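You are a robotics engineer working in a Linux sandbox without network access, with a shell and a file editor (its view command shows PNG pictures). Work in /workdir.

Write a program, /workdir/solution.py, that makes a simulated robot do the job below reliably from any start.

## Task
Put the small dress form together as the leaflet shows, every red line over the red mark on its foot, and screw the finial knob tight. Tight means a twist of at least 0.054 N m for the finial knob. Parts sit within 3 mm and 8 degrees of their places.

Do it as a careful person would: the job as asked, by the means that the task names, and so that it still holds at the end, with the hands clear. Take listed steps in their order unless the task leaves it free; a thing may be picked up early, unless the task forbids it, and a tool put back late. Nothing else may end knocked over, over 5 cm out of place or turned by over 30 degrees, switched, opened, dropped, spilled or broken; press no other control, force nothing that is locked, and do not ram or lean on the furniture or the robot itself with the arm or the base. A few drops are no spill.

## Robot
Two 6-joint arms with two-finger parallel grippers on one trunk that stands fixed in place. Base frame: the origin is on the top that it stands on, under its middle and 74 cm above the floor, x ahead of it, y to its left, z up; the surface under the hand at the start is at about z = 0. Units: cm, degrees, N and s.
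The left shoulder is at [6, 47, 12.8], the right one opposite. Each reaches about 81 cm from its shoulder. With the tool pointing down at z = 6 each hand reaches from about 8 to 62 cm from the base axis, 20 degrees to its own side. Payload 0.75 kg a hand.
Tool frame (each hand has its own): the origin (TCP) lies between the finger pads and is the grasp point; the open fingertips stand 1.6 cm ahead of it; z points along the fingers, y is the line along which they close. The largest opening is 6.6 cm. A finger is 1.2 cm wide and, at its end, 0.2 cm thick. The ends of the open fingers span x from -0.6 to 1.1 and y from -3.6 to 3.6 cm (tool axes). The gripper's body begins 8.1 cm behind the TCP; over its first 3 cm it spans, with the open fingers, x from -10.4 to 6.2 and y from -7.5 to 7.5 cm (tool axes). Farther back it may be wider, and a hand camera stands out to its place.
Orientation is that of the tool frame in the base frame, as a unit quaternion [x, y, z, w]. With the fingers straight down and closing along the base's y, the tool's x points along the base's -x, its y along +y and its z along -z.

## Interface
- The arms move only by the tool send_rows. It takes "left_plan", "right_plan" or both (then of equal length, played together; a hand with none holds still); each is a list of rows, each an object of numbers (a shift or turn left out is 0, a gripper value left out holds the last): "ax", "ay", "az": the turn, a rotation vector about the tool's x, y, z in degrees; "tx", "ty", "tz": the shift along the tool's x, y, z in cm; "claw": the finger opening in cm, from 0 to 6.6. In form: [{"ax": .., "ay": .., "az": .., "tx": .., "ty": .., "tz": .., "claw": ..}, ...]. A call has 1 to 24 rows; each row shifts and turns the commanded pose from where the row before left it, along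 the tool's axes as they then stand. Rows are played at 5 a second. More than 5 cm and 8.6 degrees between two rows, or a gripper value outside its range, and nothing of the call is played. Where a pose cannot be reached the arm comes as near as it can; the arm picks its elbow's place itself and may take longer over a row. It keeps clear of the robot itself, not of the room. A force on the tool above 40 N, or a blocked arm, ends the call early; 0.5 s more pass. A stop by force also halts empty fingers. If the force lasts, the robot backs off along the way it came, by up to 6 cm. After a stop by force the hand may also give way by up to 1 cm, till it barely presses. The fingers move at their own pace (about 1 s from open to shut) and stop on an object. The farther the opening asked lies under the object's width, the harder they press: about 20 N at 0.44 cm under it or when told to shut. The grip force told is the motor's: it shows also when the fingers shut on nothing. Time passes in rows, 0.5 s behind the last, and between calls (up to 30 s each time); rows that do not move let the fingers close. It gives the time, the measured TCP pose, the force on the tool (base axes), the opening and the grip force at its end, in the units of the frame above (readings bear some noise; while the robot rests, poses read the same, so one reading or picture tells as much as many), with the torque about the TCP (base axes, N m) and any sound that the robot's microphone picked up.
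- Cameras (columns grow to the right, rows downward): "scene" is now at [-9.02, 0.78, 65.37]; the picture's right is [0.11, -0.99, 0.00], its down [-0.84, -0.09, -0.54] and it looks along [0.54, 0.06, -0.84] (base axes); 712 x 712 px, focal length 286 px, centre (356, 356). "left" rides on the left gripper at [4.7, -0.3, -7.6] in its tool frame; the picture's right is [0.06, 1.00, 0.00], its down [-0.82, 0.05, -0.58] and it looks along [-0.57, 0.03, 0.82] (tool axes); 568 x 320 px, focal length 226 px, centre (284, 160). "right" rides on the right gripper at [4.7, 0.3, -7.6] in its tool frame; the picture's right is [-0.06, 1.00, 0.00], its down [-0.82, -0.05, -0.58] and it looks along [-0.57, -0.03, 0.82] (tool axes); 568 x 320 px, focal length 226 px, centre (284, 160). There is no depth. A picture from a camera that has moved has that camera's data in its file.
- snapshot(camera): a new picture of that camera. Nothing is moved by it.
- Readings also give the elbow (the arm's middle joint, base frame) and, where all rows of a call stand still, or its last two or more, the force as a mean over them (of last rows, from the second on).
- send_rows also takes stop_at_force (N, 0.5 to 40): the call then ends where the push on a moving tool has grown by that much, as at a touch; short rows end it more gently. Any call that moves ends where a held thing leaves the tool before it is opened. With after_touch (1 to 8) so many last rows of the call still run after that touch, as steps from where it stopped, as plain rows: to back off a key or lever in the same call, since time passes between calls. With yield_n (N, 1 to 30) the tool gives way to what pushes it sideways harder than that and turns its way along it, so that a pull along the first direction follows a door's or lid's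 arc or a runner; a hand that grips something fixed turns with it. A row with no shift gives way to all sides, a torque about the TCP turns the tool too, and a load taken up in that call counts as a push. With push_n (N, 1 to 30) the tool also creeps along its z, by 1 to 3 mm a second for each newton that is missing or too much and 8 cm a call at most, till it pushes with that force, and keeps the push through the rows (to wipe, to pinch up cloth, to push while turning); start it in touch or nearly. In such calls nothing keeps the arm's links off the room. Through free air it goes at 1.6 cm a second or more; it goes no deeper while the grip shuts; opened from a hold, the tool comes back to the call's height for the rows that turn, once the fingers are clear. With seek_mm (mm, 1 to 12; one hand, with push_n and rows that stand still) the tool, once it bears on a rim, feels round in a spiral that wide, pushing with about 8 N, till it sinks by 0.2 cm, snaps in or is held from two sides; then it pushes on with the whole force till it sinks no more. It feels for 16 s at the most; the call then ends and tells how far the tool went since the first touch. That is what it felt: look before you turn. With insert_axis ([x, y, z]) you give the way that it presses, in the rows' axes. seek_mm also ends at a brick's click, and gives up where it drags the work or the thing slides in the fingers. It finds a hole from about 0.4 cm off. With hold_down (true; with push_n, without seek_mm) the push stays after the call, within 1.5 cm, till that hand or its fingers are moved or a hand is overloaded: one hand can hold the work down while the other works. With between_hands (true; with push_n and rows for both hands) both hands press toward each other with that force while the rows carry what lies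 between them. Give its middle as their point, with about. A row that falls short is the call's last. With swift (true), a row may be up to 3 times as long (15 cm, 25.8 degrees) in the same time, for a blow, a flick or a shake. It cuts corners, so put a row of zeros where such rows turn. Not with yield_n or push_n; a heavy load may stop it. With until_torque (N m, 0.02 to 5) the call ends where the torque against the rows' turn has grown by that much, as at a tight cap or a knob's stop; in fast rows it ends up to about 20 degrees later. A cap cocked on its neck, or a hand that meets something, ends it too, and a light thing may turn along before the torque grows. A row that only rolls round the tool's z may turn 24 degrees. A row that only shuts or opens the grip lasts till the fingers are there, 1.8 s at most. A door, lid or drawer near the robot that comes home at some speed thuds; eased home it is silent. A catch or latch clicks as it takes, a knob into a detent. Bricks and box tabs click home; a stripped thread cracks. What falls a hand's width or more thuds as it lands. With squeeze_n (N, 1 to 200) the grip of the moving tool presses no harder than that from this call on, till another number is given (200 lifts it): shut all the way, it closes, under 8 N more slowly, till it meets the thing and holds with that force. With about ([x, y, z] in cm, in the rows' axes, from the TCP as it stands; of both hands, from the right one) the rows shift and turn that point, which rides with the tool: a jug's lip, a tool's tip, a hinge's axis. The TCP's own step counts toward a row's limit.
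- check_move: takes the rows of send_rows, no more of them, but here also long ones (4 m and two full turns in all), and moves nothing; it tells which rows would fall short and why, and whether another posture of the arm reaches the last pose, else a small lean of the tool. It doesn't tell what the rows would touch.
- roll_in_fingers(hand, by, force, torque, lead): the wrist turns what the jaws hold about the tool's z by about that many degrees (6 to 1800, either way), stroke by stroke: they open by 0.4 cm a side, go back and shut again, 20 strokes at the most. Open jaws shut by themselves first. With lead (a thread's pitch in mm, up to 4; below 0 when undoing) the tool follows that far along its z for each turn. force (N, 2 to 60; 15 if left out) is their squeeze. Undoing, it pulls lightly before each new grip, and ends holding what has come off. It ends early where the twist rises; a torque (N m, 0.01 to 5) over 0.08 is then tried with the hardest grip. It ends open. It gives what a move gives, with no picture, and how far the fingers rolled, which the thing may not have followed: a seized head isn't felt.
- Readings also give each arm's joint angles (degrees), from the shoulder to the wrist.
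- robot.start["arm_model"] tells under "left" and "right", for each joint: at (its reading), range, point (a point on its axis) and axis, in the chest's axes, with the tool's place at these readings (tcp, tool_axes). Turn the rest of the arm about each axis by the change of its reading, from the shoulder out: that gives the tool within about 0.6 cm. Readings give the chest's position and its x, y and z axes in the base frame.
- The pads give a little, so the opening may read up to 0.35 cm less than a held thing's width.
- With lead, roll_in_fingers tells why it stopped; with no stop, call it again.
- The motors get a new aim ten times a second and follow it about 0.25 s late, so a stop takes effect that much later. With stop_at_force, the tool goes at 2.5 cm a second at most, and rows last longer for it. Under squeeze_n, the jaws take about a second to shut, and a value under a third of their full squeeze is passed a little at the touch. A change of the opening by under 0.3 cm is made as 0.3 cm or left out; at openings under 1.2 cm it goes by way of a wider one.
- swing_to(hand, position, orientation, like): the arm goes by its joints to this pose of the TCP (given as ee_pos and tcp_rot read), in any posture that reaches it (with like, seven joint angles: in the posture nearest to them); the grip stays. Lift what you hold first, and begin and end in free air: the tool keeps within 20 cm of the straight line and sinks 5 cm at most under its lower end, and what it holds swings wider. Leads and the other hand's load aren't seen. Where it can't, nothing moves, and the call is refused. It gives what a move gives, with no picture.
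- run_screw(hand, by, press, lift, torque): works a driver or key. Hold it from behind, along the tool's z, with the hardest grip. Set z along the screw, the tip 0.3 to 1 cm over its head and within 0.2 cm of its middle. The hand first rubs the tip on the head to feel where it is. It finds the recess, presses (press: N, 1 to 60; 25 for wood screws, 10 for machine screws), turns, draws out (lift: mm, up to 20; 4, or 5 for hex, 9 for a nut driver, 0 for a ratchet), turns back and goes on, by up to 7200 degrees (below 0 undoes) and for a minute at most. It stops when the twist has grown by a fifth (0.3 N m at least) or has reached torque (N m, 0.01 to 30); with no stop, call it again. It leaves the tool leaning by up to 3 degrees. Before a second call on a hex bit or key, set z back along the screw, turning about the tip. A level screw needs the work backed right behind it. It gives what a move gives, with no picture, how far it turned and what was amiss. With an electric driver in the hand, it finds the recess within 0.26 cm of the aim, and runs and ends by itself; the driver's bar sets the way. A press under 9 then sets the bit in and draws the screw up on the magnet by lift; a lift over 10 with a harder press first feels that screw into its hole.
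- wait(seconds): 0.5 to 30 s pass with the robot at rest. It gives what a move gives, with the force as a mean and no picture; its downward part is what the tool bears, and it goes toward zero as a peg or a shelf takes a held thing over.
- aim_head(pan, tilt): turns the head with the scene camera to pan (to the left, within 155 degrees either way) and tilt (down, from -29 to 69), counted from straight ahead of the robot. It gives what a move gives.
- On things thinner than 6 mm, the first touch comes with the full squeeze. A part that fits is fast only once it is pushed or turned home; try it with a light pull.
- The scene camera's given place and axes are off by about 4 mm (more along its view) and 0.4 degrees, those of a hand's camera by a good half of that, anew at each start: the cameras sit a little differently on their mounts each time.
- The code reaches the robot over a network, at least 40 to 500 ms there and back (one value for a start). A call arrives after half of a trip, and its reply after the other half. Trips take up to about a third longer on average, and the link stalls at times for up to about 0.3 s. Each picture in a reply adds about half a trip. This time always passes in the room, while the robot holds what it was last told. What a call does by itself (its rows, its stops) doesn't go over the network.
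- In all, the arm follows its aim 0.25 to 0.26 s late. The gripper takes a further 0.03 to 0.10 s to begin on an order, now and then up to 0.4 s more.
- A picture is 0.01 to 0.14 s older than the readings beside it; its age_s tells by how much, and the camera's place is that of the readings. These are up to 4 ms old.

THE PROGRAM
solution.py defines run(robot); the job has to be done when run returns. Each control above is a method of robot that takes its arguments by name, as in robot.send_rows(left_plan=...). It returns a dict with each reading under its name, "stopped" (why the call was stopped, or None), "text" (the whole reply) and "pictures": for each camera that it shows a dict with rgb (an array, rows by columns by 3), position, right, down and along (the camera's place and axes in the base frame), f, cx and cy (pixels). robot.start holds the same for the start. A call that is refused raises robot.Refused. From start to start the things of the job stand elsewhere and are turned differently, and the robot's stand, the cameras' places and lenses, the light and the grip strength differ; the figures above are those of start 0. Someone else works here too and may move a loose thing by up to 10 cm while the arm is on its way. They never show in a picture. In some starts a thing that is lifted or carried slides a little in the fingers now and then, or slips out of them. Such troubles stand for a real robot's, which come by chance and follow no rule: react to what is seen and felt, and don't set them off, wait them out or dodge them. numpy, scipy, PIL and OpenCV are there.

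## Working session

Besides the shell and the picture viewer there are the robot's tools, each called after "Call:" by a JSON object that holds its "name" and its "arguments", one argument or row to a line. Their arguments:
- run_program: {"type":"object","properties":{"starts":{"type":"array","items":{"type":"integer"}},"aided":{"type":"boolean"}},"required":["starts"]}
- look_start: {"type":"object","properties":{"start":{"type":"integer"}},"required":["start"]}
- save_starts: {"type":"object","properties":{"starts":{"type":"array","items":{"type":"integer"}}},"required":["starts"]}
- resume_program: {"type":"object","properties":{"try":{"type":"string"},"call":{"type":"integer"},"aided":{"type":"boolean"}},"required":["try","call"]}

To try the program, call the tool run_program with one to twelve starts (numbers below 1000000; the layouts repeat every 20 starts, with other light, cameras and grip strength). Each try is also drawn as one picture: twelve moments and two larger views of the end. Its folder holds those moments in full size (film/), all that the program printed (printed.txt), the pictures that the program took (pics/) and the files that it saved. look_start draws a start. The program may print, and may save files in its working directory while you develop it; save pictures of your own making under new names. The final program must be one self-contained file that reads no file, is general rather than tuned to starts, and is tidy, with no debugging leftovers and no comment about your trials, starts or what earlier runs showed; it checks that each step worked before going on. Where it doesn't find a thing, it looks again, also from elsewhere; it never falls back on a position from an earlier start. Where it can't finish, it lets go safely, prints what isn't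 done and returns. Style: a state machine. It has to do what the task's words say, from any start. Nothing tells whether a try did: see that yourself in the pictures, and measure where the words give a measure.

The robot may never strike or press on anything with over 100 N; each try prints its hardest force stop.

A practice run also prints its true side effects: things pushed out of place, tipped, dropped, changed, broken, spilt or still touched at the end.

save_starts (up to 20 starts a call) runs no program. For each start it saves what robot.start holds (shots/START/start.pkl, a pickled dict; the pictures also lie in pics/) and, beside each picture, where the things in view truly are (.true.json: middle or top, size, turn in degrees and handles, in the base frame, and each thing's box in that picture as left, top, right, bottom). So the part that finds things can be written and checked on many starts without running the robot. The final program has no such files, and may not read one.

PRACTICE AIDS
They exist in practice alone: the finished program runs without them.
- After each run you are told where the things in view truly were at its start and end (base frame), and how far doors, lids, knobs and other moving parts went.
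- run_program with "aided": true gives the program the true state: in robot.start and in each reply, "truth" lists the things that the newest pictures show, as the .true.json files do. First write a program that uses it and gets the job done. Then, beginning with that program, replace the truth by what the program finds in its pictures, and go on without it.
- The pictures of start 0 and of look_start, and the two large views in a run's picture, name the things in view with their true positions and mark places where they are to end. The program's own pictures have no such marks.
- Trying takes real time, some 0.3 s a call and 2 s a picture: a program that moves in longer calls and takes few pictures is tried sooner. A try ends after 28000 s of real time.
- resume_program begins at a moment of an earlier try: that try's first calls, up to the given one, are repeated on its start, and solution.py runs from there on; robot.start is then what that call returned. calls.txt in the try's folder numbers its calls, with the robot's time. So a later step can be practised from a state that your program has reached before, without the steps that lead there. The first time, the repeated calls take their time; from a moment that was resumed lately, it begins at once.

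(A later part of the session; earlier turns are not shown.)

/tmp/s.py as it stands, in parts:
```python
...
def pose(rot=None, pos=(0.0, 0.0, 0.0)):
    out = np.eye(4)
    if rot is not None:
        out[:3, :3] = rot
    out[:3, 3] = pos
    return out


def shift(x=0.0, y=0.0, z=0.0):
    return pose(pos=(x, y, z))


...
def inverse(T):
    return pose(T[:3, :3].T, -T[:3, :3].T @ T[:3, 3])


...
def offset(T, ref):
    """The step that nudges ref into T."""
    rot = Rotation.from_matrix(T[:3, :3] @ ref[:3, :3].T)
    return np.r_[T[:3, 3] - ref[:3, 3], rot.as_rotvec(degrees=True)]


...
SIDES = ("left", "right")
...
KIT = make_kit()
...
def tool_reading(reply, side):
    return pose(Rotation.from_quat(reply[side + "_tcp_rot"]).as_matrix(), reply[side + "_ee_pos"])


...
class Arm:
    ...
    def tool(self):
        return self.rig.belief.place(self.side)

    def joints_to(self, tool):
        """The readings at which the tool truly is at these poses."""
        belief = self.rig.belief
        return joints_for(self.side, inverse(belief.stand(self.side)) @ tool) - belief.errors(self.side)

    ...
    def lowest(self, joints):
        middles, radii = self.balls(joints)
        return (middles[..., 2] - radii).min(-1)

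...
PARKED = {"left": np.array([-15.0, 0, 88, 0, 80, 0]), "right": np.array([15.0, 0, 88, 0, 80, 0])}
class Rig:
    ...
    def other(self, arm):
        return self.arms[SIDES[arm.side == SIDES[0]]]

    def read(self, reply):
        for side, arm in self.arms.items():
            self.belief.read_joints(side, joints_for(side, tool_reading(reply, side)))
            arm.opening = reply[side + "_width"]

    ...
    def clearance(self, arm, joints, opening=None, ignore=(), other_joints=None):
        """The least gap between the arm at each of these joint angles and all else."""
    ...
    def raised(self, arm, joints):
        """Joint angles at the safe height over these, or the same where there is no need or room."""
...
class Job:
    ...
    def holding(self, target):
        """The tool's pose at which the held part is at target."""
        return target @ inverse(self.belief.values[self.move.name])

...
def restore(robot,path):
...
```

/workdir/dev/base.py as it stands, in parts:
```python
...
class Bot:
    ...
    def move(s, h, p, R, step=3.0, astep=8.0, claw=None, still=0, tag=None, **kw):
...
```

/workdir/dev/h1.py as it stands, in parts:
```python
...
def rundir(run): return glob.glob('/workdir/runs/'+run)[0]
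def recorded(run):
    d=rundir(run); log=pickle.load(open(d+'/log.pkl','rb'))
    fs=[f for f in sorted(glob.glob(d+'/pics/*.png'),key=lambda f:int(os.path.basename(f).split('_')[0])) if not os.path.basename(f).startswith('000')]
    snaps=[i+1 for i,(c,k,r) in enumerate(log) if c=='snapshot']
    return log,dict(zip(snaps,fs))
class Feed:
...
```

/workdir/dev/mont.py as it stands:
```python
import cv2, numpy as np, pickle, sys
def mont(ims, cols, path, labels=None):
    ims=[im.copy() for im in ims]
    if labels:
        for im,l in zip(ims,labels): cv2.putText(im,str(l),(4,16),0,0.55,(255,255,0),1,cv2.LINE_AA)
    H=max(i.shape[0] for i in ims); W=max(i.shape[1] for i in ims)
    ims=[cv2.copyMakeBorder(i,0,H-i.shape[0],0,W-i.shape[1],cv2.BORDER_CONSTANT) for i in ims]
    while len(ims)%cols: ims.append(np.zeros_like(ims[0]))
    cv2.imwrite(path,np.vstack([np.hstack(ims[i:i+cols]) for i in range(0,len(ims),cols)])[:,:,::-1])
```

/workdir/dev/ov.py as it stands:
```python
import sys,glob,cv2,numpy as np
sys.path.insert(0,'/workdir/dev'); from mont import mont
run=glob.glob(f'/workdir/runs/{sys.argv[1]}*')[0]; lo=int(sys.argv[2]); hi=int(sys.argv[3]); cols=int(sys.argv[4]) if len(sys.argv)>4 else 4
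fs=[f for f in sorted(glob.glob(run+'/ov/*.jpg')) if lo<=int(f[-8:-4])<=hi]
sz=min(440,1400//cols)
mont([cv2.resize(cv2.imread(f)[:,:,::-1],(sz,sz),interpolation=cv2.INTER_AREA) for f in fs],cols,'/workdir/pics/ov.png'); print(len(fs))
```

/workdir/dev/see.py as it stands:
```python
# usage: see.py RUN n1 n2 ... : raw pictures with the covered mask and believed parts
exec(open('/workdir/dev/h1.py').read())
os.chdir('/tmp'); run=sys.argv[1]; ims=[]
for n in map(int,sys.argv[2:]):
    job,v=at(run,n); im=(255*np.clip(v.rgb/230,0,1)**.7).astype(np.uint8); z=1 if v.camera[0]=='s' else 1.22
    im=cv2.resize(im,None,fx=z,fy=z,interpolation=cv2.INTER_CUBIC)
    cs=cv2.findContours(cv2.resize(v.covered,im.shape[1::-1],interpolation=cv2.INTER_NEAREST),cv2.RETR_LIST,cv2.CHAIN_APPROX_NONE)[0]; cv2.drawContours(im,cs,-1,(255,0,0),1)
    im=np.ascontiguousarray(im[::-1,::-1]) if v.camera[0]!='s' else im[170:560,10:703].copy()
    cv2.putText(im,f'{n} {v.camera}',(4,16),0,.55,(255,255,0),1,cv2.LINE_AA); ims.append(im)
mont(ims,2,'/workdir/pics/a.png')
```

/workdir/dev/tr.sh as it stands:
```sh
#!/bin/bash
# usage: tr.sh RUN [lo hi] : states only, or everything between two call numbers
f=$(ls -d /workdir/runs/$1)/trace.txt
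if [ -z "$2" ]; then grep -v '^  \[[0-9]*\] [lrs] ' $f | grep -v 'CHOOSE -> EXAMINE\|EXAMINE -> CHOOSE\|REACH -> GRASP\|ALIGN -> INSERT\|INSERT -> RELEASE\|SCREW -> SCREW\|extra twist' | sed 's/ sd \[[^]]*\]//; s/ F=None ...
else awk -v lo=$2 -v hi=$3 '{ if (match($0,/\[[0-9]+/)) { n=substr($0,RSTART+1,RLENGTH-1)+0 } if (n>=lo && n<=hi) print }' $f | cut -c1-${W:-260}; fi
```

```bash
cd /workdir && cat > /tmp/t.py <<'E'
exec(open('/workdir/dev/h1.py').read())
def told(p):
    return pose(Rotation.from_matrix(np.array([p["right"], p["down"], p["along"]]).T).as_matrix(), p["position"])
for run in ('020_start64','020_start61','020_start74','020_start60','020_start63'):
    log,files=recorded(run); st=pickle.load(open(rundir(run)+'/start.pkl','rb'))
    for side in SIDES:
        M=inverse(tool_reading(st,side))@told(st['pictures'][side]); D=[]; last=st; lk=None; D2=[]
        for i,(c,k,r) in enumerate(log):
            if 'left_ee_pos' in r: last=r; lk=k
            elif c=='snapshot' and k['camera']==side:
                p=json.load(open(files[i+1][:-4]+'.json')); T=told(p)@inverse(M); d=offset(inverse(tool_reading(last,side))@T,np.eye(4))
                (D if side+'_plan' in lk else D2).append(d)
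        D=np.array(D);D2=np.array(D2); print(run,side,'moved',len(D),D.mean(0),D.std(0),'| still',len(D2),D2.mean(0))
print(st['right_ee_pos'],st['right_tcp_rot'],st['pictures']['right']['position'],st['pictures']['right']['along'],{k:v for k,v in st['pictures']['right'].items() if k!='rgb'})
print({k:v for k,v in log[20][2].items() if k not in('truth','text')}); print(log[20][2]['text'][:1500])
E
python /tmp/t.py
```

```text
Traceback (most recent call last):
  File "/tmp/t.py", line 12, in <module>
    (D if side+'_plan' in lk else D2).append(d)
          ^^^^^^^^^^^^^^^^^^
TypeError: argument of type 'NoneType' is not iterable
```

```bash
cd /workdir && sed -i 's/lk=None/lk={}/' /tmp/t.py && python /tmp/t.py
```

```text
020_start64 left moved 37 [ 0.   -0.    0.01  0.01 -0.05  0.07] [0.02 0.02 0.02 0.07 0.06 0.04] | still 44 [ 0.01  0.01  0.02 -0.02 -0.02  0.08]
020_start64 right moved 67 [ 0.01 -0.12  0.    0.14 -0.12 -0.07] [0.05 0.08 0.03 0.08 0.06 0.07] | still 18 [ 0.01 -0.05  0.    0.11 -0.11 -0.07]
020_start61 left moved 52 [-0.01  0.02  0.01 -0.03 -0.01  0.05] [0.02 0.02 0.02 0.06 0.06 0.06] | still 35 [-0.01  0.01 -0.01 -0.06 -0.01  0.06]
020_start61 right moved 64 [ 0.    0.08 -0.   -0.01  0.1  -0.08] [0.06 0.08 0.02 0.06 0.05 0.04] | still 15 [ 0.01  0.06 -0.01 -0.01  0.1  -0.08]
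020_start74 left moved 11 [-0.02  0.01 -0.    0.12 -0.1  -0.02] [0.03 0.03 0.02 0.06 0.08 0.05] | still 15 [-0.   -0.02 -0.02  0.11 -0.08 -0.05]
020_start74 right moved 41 [ 0.14  0.02  0.   -0.03 -0.17 -0.04] [0.06 0.07 0.03 0.08 0.07 0.07] | still 5 [ 0.09  0.03  0.01 -0.05 -0.1  -0.03]
020_start60 left moved 47 [ 0.02 -0.03 -0.01  0.08 -0.12  0.09] [0.02 0.02 0.02 0.07 0.09 0.05] | still 21 [ 0.02 -0.03 -0.01  0.09 -0.1   0.06]
020_start60 right moved 30 [-0.01 -0.09  0.04 -0.03 -0.1  -0.03] [0.04 0.04 0.03 0.06 0.06 0.06] | still 20 [-0.01 -0.1   0.05 -0.02 -0.08  0.01]
020_start63 left moved 55 [ 0.01  0.01 -0.01  0.04  0.02  0.03] [0.02 0.02 0.02 0.04 0.05 0.05] | still 11 [ 0.01  0.02 -0.01  0.03  0.01  0.04]
020_start63 right moved 38 [-0.04 -0.1   0.02  0.07 -0.02 -0.04] [0.04 0.06 0.04 0.05 0.06 0.06] | still 22 [-0.02 -0.14  0.06  0.09 -0.01 -0.03]
[36.1, -20.83, 22.34] [-0.003, 1.0, -0.004, -0.006] [ 31.53 -20.4   29.92] [ 0.56 -0.04 -0.82] {'position': array([ 31.53, -20.4 ,  29.92]), 'right': array([ 0.06,  1.  , -0.01]), 'down': array([ 0.82, -0.04,  0.57]), 'along': array([ 0.56, -0.04, -0.82]), 'f': 225.7, 'cx': 284.0, 'cy': 160.0, 'age_s': 0.048}
{'stopped': None, 'clock': 49.2, 'left_ee_pos': [26.2, 0.25, 11.0], 'left_tcp_rot': [-0.112, 0.981, 0.036, 0.152], 'left_contact_force': [1.0, -7.7, 0.1], 'left_wrist_torque': [0.11, 0.07, 0.03], 'left_width': 6.6, 'left_finger_force': 0.0, 'left_joint angles': [73.6, 32.9, 0.0, 66.2, -18.0, 82.4, 89.2], 'left_elbow': [12.01, 26.62, 34.8], 'right_ee_pos': [38.79, -38.28, 24.83], 'right_tcp_rot': [-0.128, 0.986, 0.014, 0.104], 'right_contact_force': [0.5, 0.6, 1.9], 'right_wrist_torque': [-0.03, 0.01, 0.0], 'right_width': 6.6, 'right_finger_force': 0.1, 'right_joint angles': [14.9, -11.5, 0.0, 99.6, 0.0, 80.0, 0.0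], 'right_elbow': [5.81, -46.99, 43.4], "left joints allow a turn about the tool's z of": [260.0, -80.0], 'chest position': [-0.02, -0.01, 12.79], 'chest axes': [[1.0, 0.0, 0.0], [0.0, 1.0, 0.0], [0.0, 0.0, 1.0]], 'head pan, tilt': [0.1, 55.1]}
clock: 49.2
left_ee_pos: [26.2, 0.25, 11.0]
left_tcp_rot: [-0.112, 0.981, 0.036, 0.152]
left_contact_force: [1.0, -7.7, 0.1]
left_wrist_torque: [0.11, 0.07, 0.03]
left_width: 6.6
left_finger_force: 0.0
left_joint angles: [73.6, 32.9, 0.0, 66.2, -18.0, 82.4, 89.2]
left_elbow: [12.01, 26.62, 34.8]
right_ee_pos: [38.79, -38.28, 24.83]
right_tcp_rot: [-0.128, 0.986, 0.014, 0.104]
right_contact_force: [0.5, 0.6, 1.9]
right_wrist_torque: [-0.03, 0.01, 0.0]
right_width: 6.6
right_finger_force: 0.1
right_joint angles: [14.9, -11.5, 0.0, 99.6, 0.0, 80.0, 0.0]
right_elbow: [5.81, -46.99, 43.4]
left joints allow a turn about the tool's z of: [260.0, -80.0]
chest position: [-0.02, -0.01, 12.79]
chest axes: [[1.0, 0.0, 0.0], [0.0, 1.0, 0.0], [0.0, 0.0, 1.0]]
head pan, tilt: [0.1, 55.1]
```

```bash
cd /workdir && for r in 60 61 62 63 64 74; do echo == $r; grep -B0 'ALIGN -> INSERT\|INSERT -> ALIGN\|INSERT: ' runs/020_start$r/trace.txt | sed 's/ sd .*//; s/  */ /g; s/ALIGN -> INSERT//; s/INSERT -> ALIGN.*/BLOCKED/; s/INSERT: .*/BLOCKED/; s/astray//; s/\[[0-9]* [0-9]*s\]//' | awk '{printf "%s;", substr($0,1,34)} END {print ""}'; done; W=200 dev/tr.sh 020_start61 108 121;  W=200 dev/tr.sh 020_start74 199 213; python dev/see.py 020_start74 207 209 211 213 | tail -1
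```

```text
== 60
  column  [ 0.01 -0.03 1.49 -0.08 ;--;  hem cage  [-0. 0.02 2.63 -0.48 -;--;  hip  [ 0.05 0.04 1.58 -0.07 0.16;--;  waist  [-0. -0.01 1.57 0.15 0.02;--;  bust  [-0.01 0.05 1.75 -0.14 -0.;--;  shoulder  [-0.01 0.07 1.71 0.31 ;
== 61
  column  [ 0.02 0.05 1.63 0.03 -0;--;  hem cage  [ 0.08 0.07 2.6 -0.3 -;--;  hip  [ 0.01 0.19 1.54 -0.18 0.23;--; BLOCKED;--;  hip  [ 0.06 0.15 1.51 -0.29 0.19;--;  waist  [ 0.01 0.02 1.48 -0.07 -0;--;  bust  [ 0.08 -0.04 1.5 -0.25 -0.;--; BLOCKED;--;  bust  [0. 0.05 1.68 0.34 0.15 0.;--;  shoulder  [ 0.03 0.02 1.56 0.13 ;--;  neck  [ 0.04 -0.02 1.56 -0.05 -0;
== 62
  column  [-0.03 0.04 1.53 0.38 0.;--;  hem cage  [-0.07 0. 2.57 0.07 0.;--;  hip  [ 0.02 -0.04 1.63 0.32 -0.1;--;  waist  [-0.05 0.01 1.48 -0.03 -0;--;  bust  [-0.07 0.03 1.47 -0.28 0.0;--;  shoulder  [-0.03 -0.05 1.52 0.02;--;  neck  [-0.05 0. 1.71 0.37 -0.17 ;--;  knob  [-0.02 0.01 1.35 0.41 -0.1;
== 63
  column  [ 0.03 0.01 1.52 -0.01 0;--;  hem cage  [-0.09 -0.01 2.55 -0.0;--;  hip  [-0. -0.05 1.53 0.07 0.17 -;--;  waist  [-0.03 -0. 1.47 -0.09 0.0;--;  bust  [-0.06 0.04 1.5 -0.42 0.38;--; BLOCKED;--;  bust  [ 0.03 -0.03 1.7 -0.2 -0.0;--;  shoulder  [-0.04 0.04 1.38 0.51 ;
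== 64
  column  [ 0.04 0.02 1.62 0.12 -0;--;  hem cage  [-0.01 -0.05 2.38 -0.0;--;  hip  [-0.05 0.03 1.44 -0.14 0.12;--;  waist  [-0.02 -0.22 1.58 -0.11 -;--; BLOCKED;--;  waist  [-0.07 -0.18 1.47 0.3 -0.;--;BLOCKED;--;  waist  [-0. -0.26 1.54 0.07 -0.3;--;BLOCKED;--;  waist  [-0.02 -0.01 1.49 0.63 -0;--;  bust  [ 0.02 -0.17 1.46 0.23 0.0;--; BLOCKED;--;  bust  [ 0.01 -0.23 1.51 0.1 -0.0;--;BLOCKED;--;  bust  [-0.01 -0.24 1.47 0.22 -0.;--;BLOCKED;
== 74
  column  [-0.02 0.09 1.64 -0.53 0;--;  hem cage  [-0.2 0.02 2.57 -0.08 ;--; BLOCKED;--;  hem cage  [-0.11 0.13 2.53 0. -0;--;BLOCKED;
  [109] r hem cage n=130 share=0.66 moved=[-0.03 -0.    0.04 -0.04 -0.04 -0.28]
  [113] r hem cage n=117 share=0.34 moved=[-0.08  0.   -0.18 -2.34  0.31  3.  ]
GRASP: the hem cage has not come up with the hand
  [115] r hem cage n=120 share=0.64 moved=[ 0.11  0.02 -0.84  0.47  0.43 -1.27]
[115 215s] RECOVER -> SURVEY  cpu 0.1
[118 222s] SURVEY -> CHOOSE  cpu 0.4
[118 222s] CHOOSE -> CHECK_FORM  cpu 0.0
  [120] l column n=132 share=0.85 moved=[ 0.01 -0.01  0.   -0.15 -0.06 -0.4 ]
[120 227s] CHECK_FORM -> CHOOSE  cpu 0.1
[120 227s] CHOOSE -> ALIGN  cpu 0.0
  [121] send_rows -> stopped in row 14 (left hand): the force on the tool passed its limit at 40 N (the readings are from after the stop) (hand on the other arm); the commanded pose is now the measure
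ALIGN: the right arm was stopped in row 14 (left hand): the force on the tool passed its limit at 40 N (the readings are from after the stop) (hand on the other arm); the commanded pose is now the mea
  [199] send_rows -> stopped in row 9 (right hand): the held thing left the tool; the commanded pose is now the measured one | right joints allow a turn about the tool's z of: [290.0, -50.0] stopped i
ALIGN: the right arm was stopped in row 9 (right hand): the held thing left the tool; the commanded pose is now the measured one
[201 408s] RECOVER -> SURVEY  cpu 0.0
[207 426s] SURVEY -> CHOOSE  cpu 0.6
[207 426s] CHOOSE -> EXAMINE  cpu 0.0
  [209] r close-up hem cage share 0.71 lead 0.56 red 0.00 tilt 179
  [211] r close-up hem cage share 0.76 lead 0.40 red 0.00 tilt 179
[211 436s] EXAMINE -> CHOOSE  cpu 0.6
[211 436s] CHOOSE -> CHECK_FORM  cpu 0.0
  [213] r column n=127 share=0.81 moved=[ 0.05 -0.02  0.   -0.01 -0.    1.4 ]
[213 440s] CHECK_FORM -> CHOOSE  cpu 0.1
CHOOSE: no hand can bring the hem cage to its place
```

```bash
cd /workdir && python dev/ov.py 020_start61 109 115 4; cp pics/ov.png pics/ov1.png; python dev/ov.py 020_start74 201 213 4; python - <<'E'
import cv2,numpy as np
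a=cv2.imread('/workdir/pics/ov1.png');b=cv2.imread('/workdir/pics/ov.png'); cv2.imwrite('/workdir/pics/ov.png',np.vstack([a,b]))
E
```

```text
3
3
```

View /workdir/pics/ov.png

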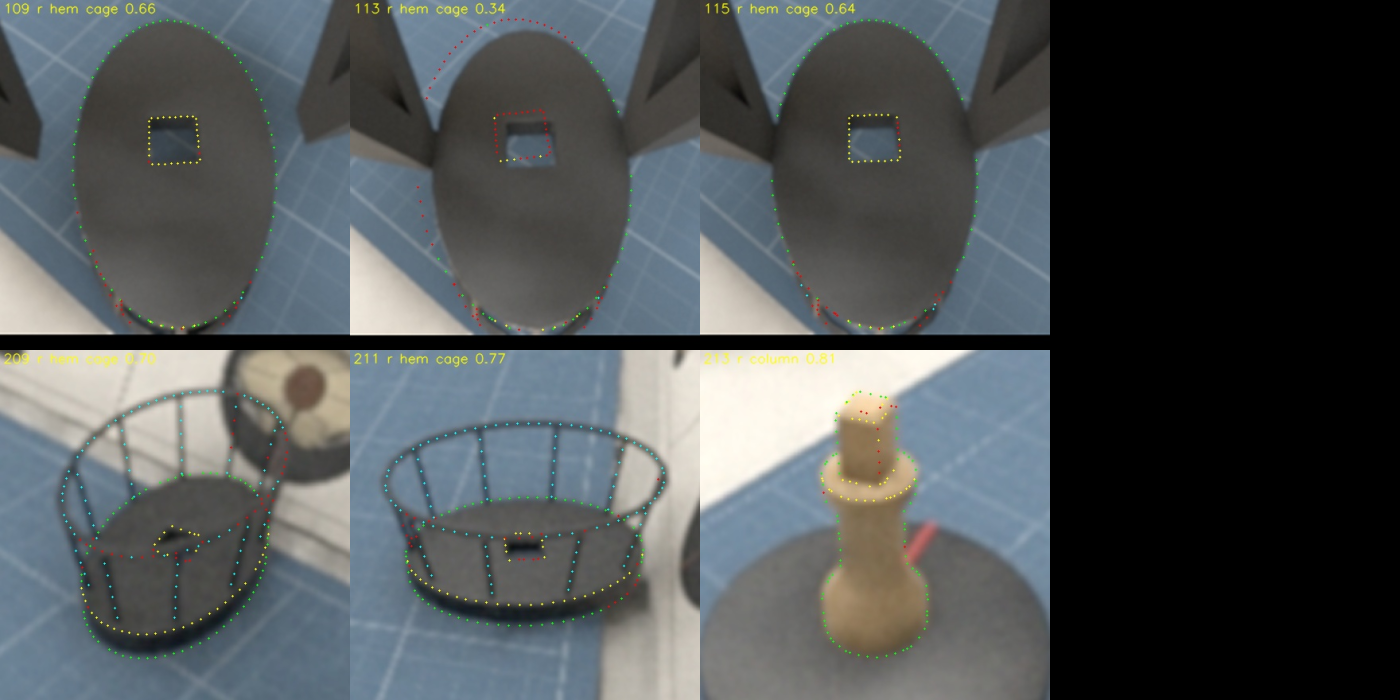

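```bash
cd /workdir && cat >> dev/h1.py <<'E'
def ck(run,name):
    f=glob.glob(rundir(run)+f'/ck/{name}*.pkl')[0]; n=int(os.path.basename(f)[:4]); job,state=restore(Feed(run,n),f); job.rig.__dict__.setdefault('blanks',[]); return job
E
cat > /tmp/t.py <<'E'
exec(open('/workdir/dev/h1.py').read())
for run,c in (('020_start64','0454_SET'),('020_start60',sorted(os.path.basename(f)[:8] for f in glob.glob(rundir('020_start60')+'/ck/*SET_DOWN*'))[1])):
    job=ck(run,c); rig=job.rig; arm=job.move.arm; t=job.move.target
    goal=arm.joints_to(job.holding(shift(z=2)@t)); over=rig.raised(arm,goal)
    print(t[:3,3],arm.joints,goal,over,rig.clearance(arm,np.array([arm.joints,goal,over])),arm.lowest(np.array([arm.joints,goal,over])),rig.other(arm).tool[:3,3],rig.clearance(arm,over,other_joints=PARKED[rig.other(arm).side]))
E
python /tmp/t.py; W=220 dev/tr.sh 020_start62 156 163;  W=220 dev/tr.sh 020_start63 228 246 | grep -v 'cage\|hip n'
```

```text
[22.14  5.53  0.9 ] [14.88 -0.24 87.81  0.19 80.49 -0.15] [  73.73   55.09   36.33   -1.2    89.85 -132.4 ] [  73.73   55.09   36.33   -1.2    89.85 -132.4 ] [10.65 -5.02 -5.02] [17.95  2.85  2.85] [21.99 -1.79 24.78] 1.9496999139065725
[21.6  -4.15  0.9 ] [-14.95  -0.31  88.62   0.23  80.03   0.28] [ -72.51   50.51   52.42   -0.37   75.7  -138.17] [ -72.51   50.51   52.42   -0.37   75.7  -138.17] [10.64 -4.48 -4.48] [21.57  2.85  2.85] [23.93  4.26 28.55] 1.9497475008677054
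  [156] r hip n=114 share=0.83 moved=[-0.01 -0.13  0.02  0.03  0.13 -0.19]
[156 266s] GRASP -> SET_DOWN hip w=1.09 inhand [0.17 0.04 0.04] cpu 0.1
  [161] send_rows -> stopped in row 7 (right hand): the held thing left the tool; the commanded pose is now the measured one | right joints allow a turn about the tool's z of: [110.0, -230.0] stopped in row 7 (right hand
SET_DOWN: the right arm was stopped in row 7 (right hand): the held thing left the tool; the commanded pose is now the measured one
[163 280s] RECOVER -> SURVEY  cpu 0.0
  [231] l bust n=74 share=0.85 moved=[-0.04  0.06 -0.22  0.2   0.31 -0.18]
[231 490s] GRASP -> ALIGN bust w=1.09 inhand [-0.08  0.01 -0.11] cpu 0.1
  [236] l bust n=86 share=0.53 moved=[ 0.12 -0.07 -0.38 -0.63 -2.69 -0.7 ]
  [236] l waist not in view
  [237] r bust n=144 share=0.71 moved=[-0.31  0.02 -0.5   0.59  4.04  0.4 ]
  [237] r waist n=185 share=0.70 moved=[ 0.04 -0.03  0.03 -0.15 -0.08 -0.03]
  [240] l bust n=88 share=0.81 moved=[-0.04  0.01 -0.11 -0.25  0.16 -0.05]
  [240] l waist not in view
  [241] r bust n=176 share=0.75 moved=[-0.03 -0.08 -0.02 -0.44  0.57  0.09]
  [241] r waist n=172 share=0.70 moved=[ 0.03 -0.02  0.01 -0.09 -0.09 -0.06]
[241 513s] ALIGN -> INSERT bust astray [-0.06  0.04  1.5  -0.42  0.38  0.11] sd [0.02 0.03 0.02 0.26 0.2  0.27] F=None true [28.1, 22.1, 20.6] yaw -18.0 tilt 1 cpu 0.7
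  [243] r bust n=181 share=0.75 moved=[-0.01 -0.01 -0.04  0.37  0.07  0.16]
  [243] r waist n=159 share=0.68 moved=[ 0.03 -0.02  0.01 -0.06 -0.06 -0.44]
[244 519s] INSERT -> ALIGN bust astray [-0.03 -0.01  1.74  0.51  0.18  0.19] sd [0.06 0.12 0.04 0.39 0.32 0.51] F=[-2.7, 3.0, -3.1] true [28.2, 22.0, 20.9] yaw -18.0 tilt 1 cpu 0.1
```

```bash
cd /workdir && sed -n 338,356p src/m_job.py; sed -n '/def resting/,/def distance/p' src/b_shape.py; cat > /tmp/t.py <<'E'
exec(open('/workdir/dev/load.py').read())
for n,p in KIT.items(): print(n,p.shape.rests,len(p.postures))
E
python /tmp/t.py; grep -n "def \|cached" src/b_shape.py src/a_geometry.py
```

```text
        tool = belief.place(name) @ move.grip
        arm.straight(tool)
        arm.settle(tool, (0.1, 0.1, 1.0), tries=4)
        arm.claw(0)
        if abs(arm.opening - move.pinch.width) > 0.4:
            rig.forget(name)
            raise Trouble(f"the fingers did not shut on the {name}")
        belief.attach(name, arm.side)
        arm.held, self.tries = name, 0
        belief.loosen(name, spread((0.03, 0.15, 0.03), (1, 0.5, 2)))
        held = belief.values[name]
        centred = shift(y=-carry(held, UP * move.pinch.height)[1]) @ held
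        belief.insist(name, arm.side, centred, spread((9, 0.04, 9), 90))
        if name == "foot":
            return State.SLIDE
        arm.straight(shift(z=3) @ arm.tool)
        if move.fits:
            self.relabel(inverse(seat_of(rig, name)) @ move.target)
        if not self.in_hand(SLID / 4):
    def resting(self, tilt):
        """The pose in which it lies tilted on z = 0, its middle over the origin."""
        place = turn(0, tilt) @ shift(z=-self.height / 2)
        return shift(z=-carry(place, np.r_[self.pairs[:, 0], self.lines[:, 0]])[:, 2].min()) @ place

    @cached_property
    def rests(self):
        """The tilts about x at which it stays lying, upright first."""
        centre = UP * np.average(self.layers, weights=(self.radii ** 2).sum(1))
        heights = np.array([carry(self.resting(tilt), centre)[2] for tilt in range(360)])
        lowest = np.min([np.roll(heights, k) for k in range(-8, 9)], axis=0)
        return np.flatnonzero(heights <= lowest)

    @cached_property
    def drums(self):
        """Upright elliptic drums (half axes, bottom, top) that enclose the body."""
        points = np.concatenate([self.pairs[:, 0], self.lines[:, 0]])
        cuts = np.linspace(0, self.height, 2 + int(self.height / 1.2))
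        bands = [(points[abs(points[:, 2] - (low + high) / 2) <= (high - low) / 2 + 1e-6], low, high)
                 for low, high in zip(cuts, cuts[1:])]
        return np.array([(*np.maximum(abs(band[:, :2]).max(0), 0.85), low, high)
                         for band, low, high in bands])

    def distance(self, points):
foot [  0 162 180 199] 26
column [  0  94 180 266] 26
hem cage [  0  95 180 265] 96
hip [  0  92 149 180 209 267] 144
waist [  0  98 143 180 219 257] 144
bust [  0  71 119 152 180 212 276] 168
shoulder [  0 113 180 244] 96
neck [  0  91 138 180 222 269] 50
knob [  0  89 106 129 231 254 271] 73
src/b_shape.py:11:def ring(radius, z):
src/b_shape.py:15:def between(a, b, count):
src/b_shape.py:24:    def __init__(self, height):
src/b_shape.py:32:    def add_pairs(self, p1, n1, p2, n2):
src/b_shape.py:36:    def add_line(self, points, normals, kind):
src/b_shape.py:42:    def add_solid(self, *runs):
src/b_shape.py:61:    def add_lathe(self, *runs):
src/b_shape.py:69:    def add_peg(self, half, z0, z1, chamfer):
src/b_shape.py:84:    def add_socket(self, half, z, facing):
src/b_shape.py:91:    def depth(self, points):
src/b_shape.py:99:    @cached_property
src/b_shape.py:100:    def skin(self):
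src/b_shape.py:105:    @cached_property
src/b_shape.py:106:    def hoops(self):
src/b_shape.py:112:    def resting(self, tilt):
src/b_shape.py:117:    @cached_property
src/b_shape.py:118:    def rests(self):
src/b_shape.py:125:    @cached_property
src/b_shape.py:126:    def drums(self):
src/b_shape.py:135:    def distance(self, points):
src/b_shape.py:144:    def hides(self, points, eye):
src/b_shape.py:159:    def edges(self, eye):
src/a_geometry.py:4:from functools import cached_property
src/a_geometry.py:20:def pose(rot=None, pos=(0.0, 0.0, 0.0)):
src/a_geometry.py:28:def shift(x=0.0, y=0.0, z=0.0):
src/a_geometry.py:32:def turn(axis, degrees):
src/a_geometry.py:41:def inverse(T):
src/a_geometry.py:45:def carry(T, points):
src/a_geometry.py:49:def nudged(T, step):
src/a_geometry.py:55:def offset(T, ref):
src/a_geometry.py:61:def norm(v):
src/a_geometry.py:65:def unit(v):
src/a_geometry.py:69:def wrap(degrees, period=360.0):
src/a_geometry.py:73:def bearing(v):
src/a_geometry.py:77:def tilt_of(T):
src/a_geometry.py:81:def yaw_of(T):
src/a_geometry.py:85:def levelled(T):
src/a_geometry.py:89:def spread(cm, degrees):
src/a_geometry.py:94:def lever(arm):
```

```bash
cd /workdir; ls; wc -l src/*.py dev/*.py; cat build.sh
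```

```text
build.sh
dev
pics
runs
shots
solution.py
src
start0
    99 src/a_geometry.py
   175 src/b_shape.py
   208 src/c_view.py
    78 src/d_kinematics.py
   112 src/e_belief.py
   224 src/f_parts.py
   180 src/g_arm.py
   337 src/h_rig.py
   220 src/i_search.py
   225 src/k_plans.py
   676 src/m_job.py
    46 dev/base.py
    11 dev/data2.py
    18 dev/e1.py
    33 dev/e2.py
    24 dev/e3.py
    47 dev/e4.py
    26 dev/e5.py
     4 dev/ed.py
    29 dev/fake.py
    41 dev/fingerfit.py
    66 dev/grid.py
    31 dev/h1.py
    51 dev/kin.py
    28 dev/load.py
    38 dev/mkdata.py
     9 dev/mont.py
     6 dev/ov.py
    22 dev/plantest.py
    26 dev/replay.py
    10 dev/see.py
    32 dev/servo2.py
    13 dev/servo3.py
    17 dev/servolog.py
   108 dev/shapefit.py
    70 dev/shapefit2.py
    24 dev/shapes0.py
     7 dev/socketview.py
   101 dev/trace.py
    21 dev/util.py
     8 dev/v1.py
    40 dev/v2.py
    22 dev/v3.py
     9 dev/v4.py
    29 dev/v5.py
    14 dev/v6.py
    20 dev/v7.py
    33 dev/v8.py
   102 dev/x1.py
    27 dev/x2.py
    32 dev/x3.py
     2 dev/x4.py
    14 dev/x5.py
    24 dev/x6.py
    32 dev/x7.py
     1 dev/x8.py
     6 dev/x9.py
    77 dev/xbase.py
  3985 total
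#!/bin/bash
# usage: build.sh [extra dev files]
cd /workdir
python - "$@" <<'P'
import glob,sys
parts=[open(f).read().strip('\n') for f in sorted(glob.glob('src/[a-z]_*.py'))+sys.argv[1:]]
open('solution.py','w').write('\n\n\n'.join(parts)+'\n')
P
python -c "import ast;ast.parse(open('solution.py').read())"
```

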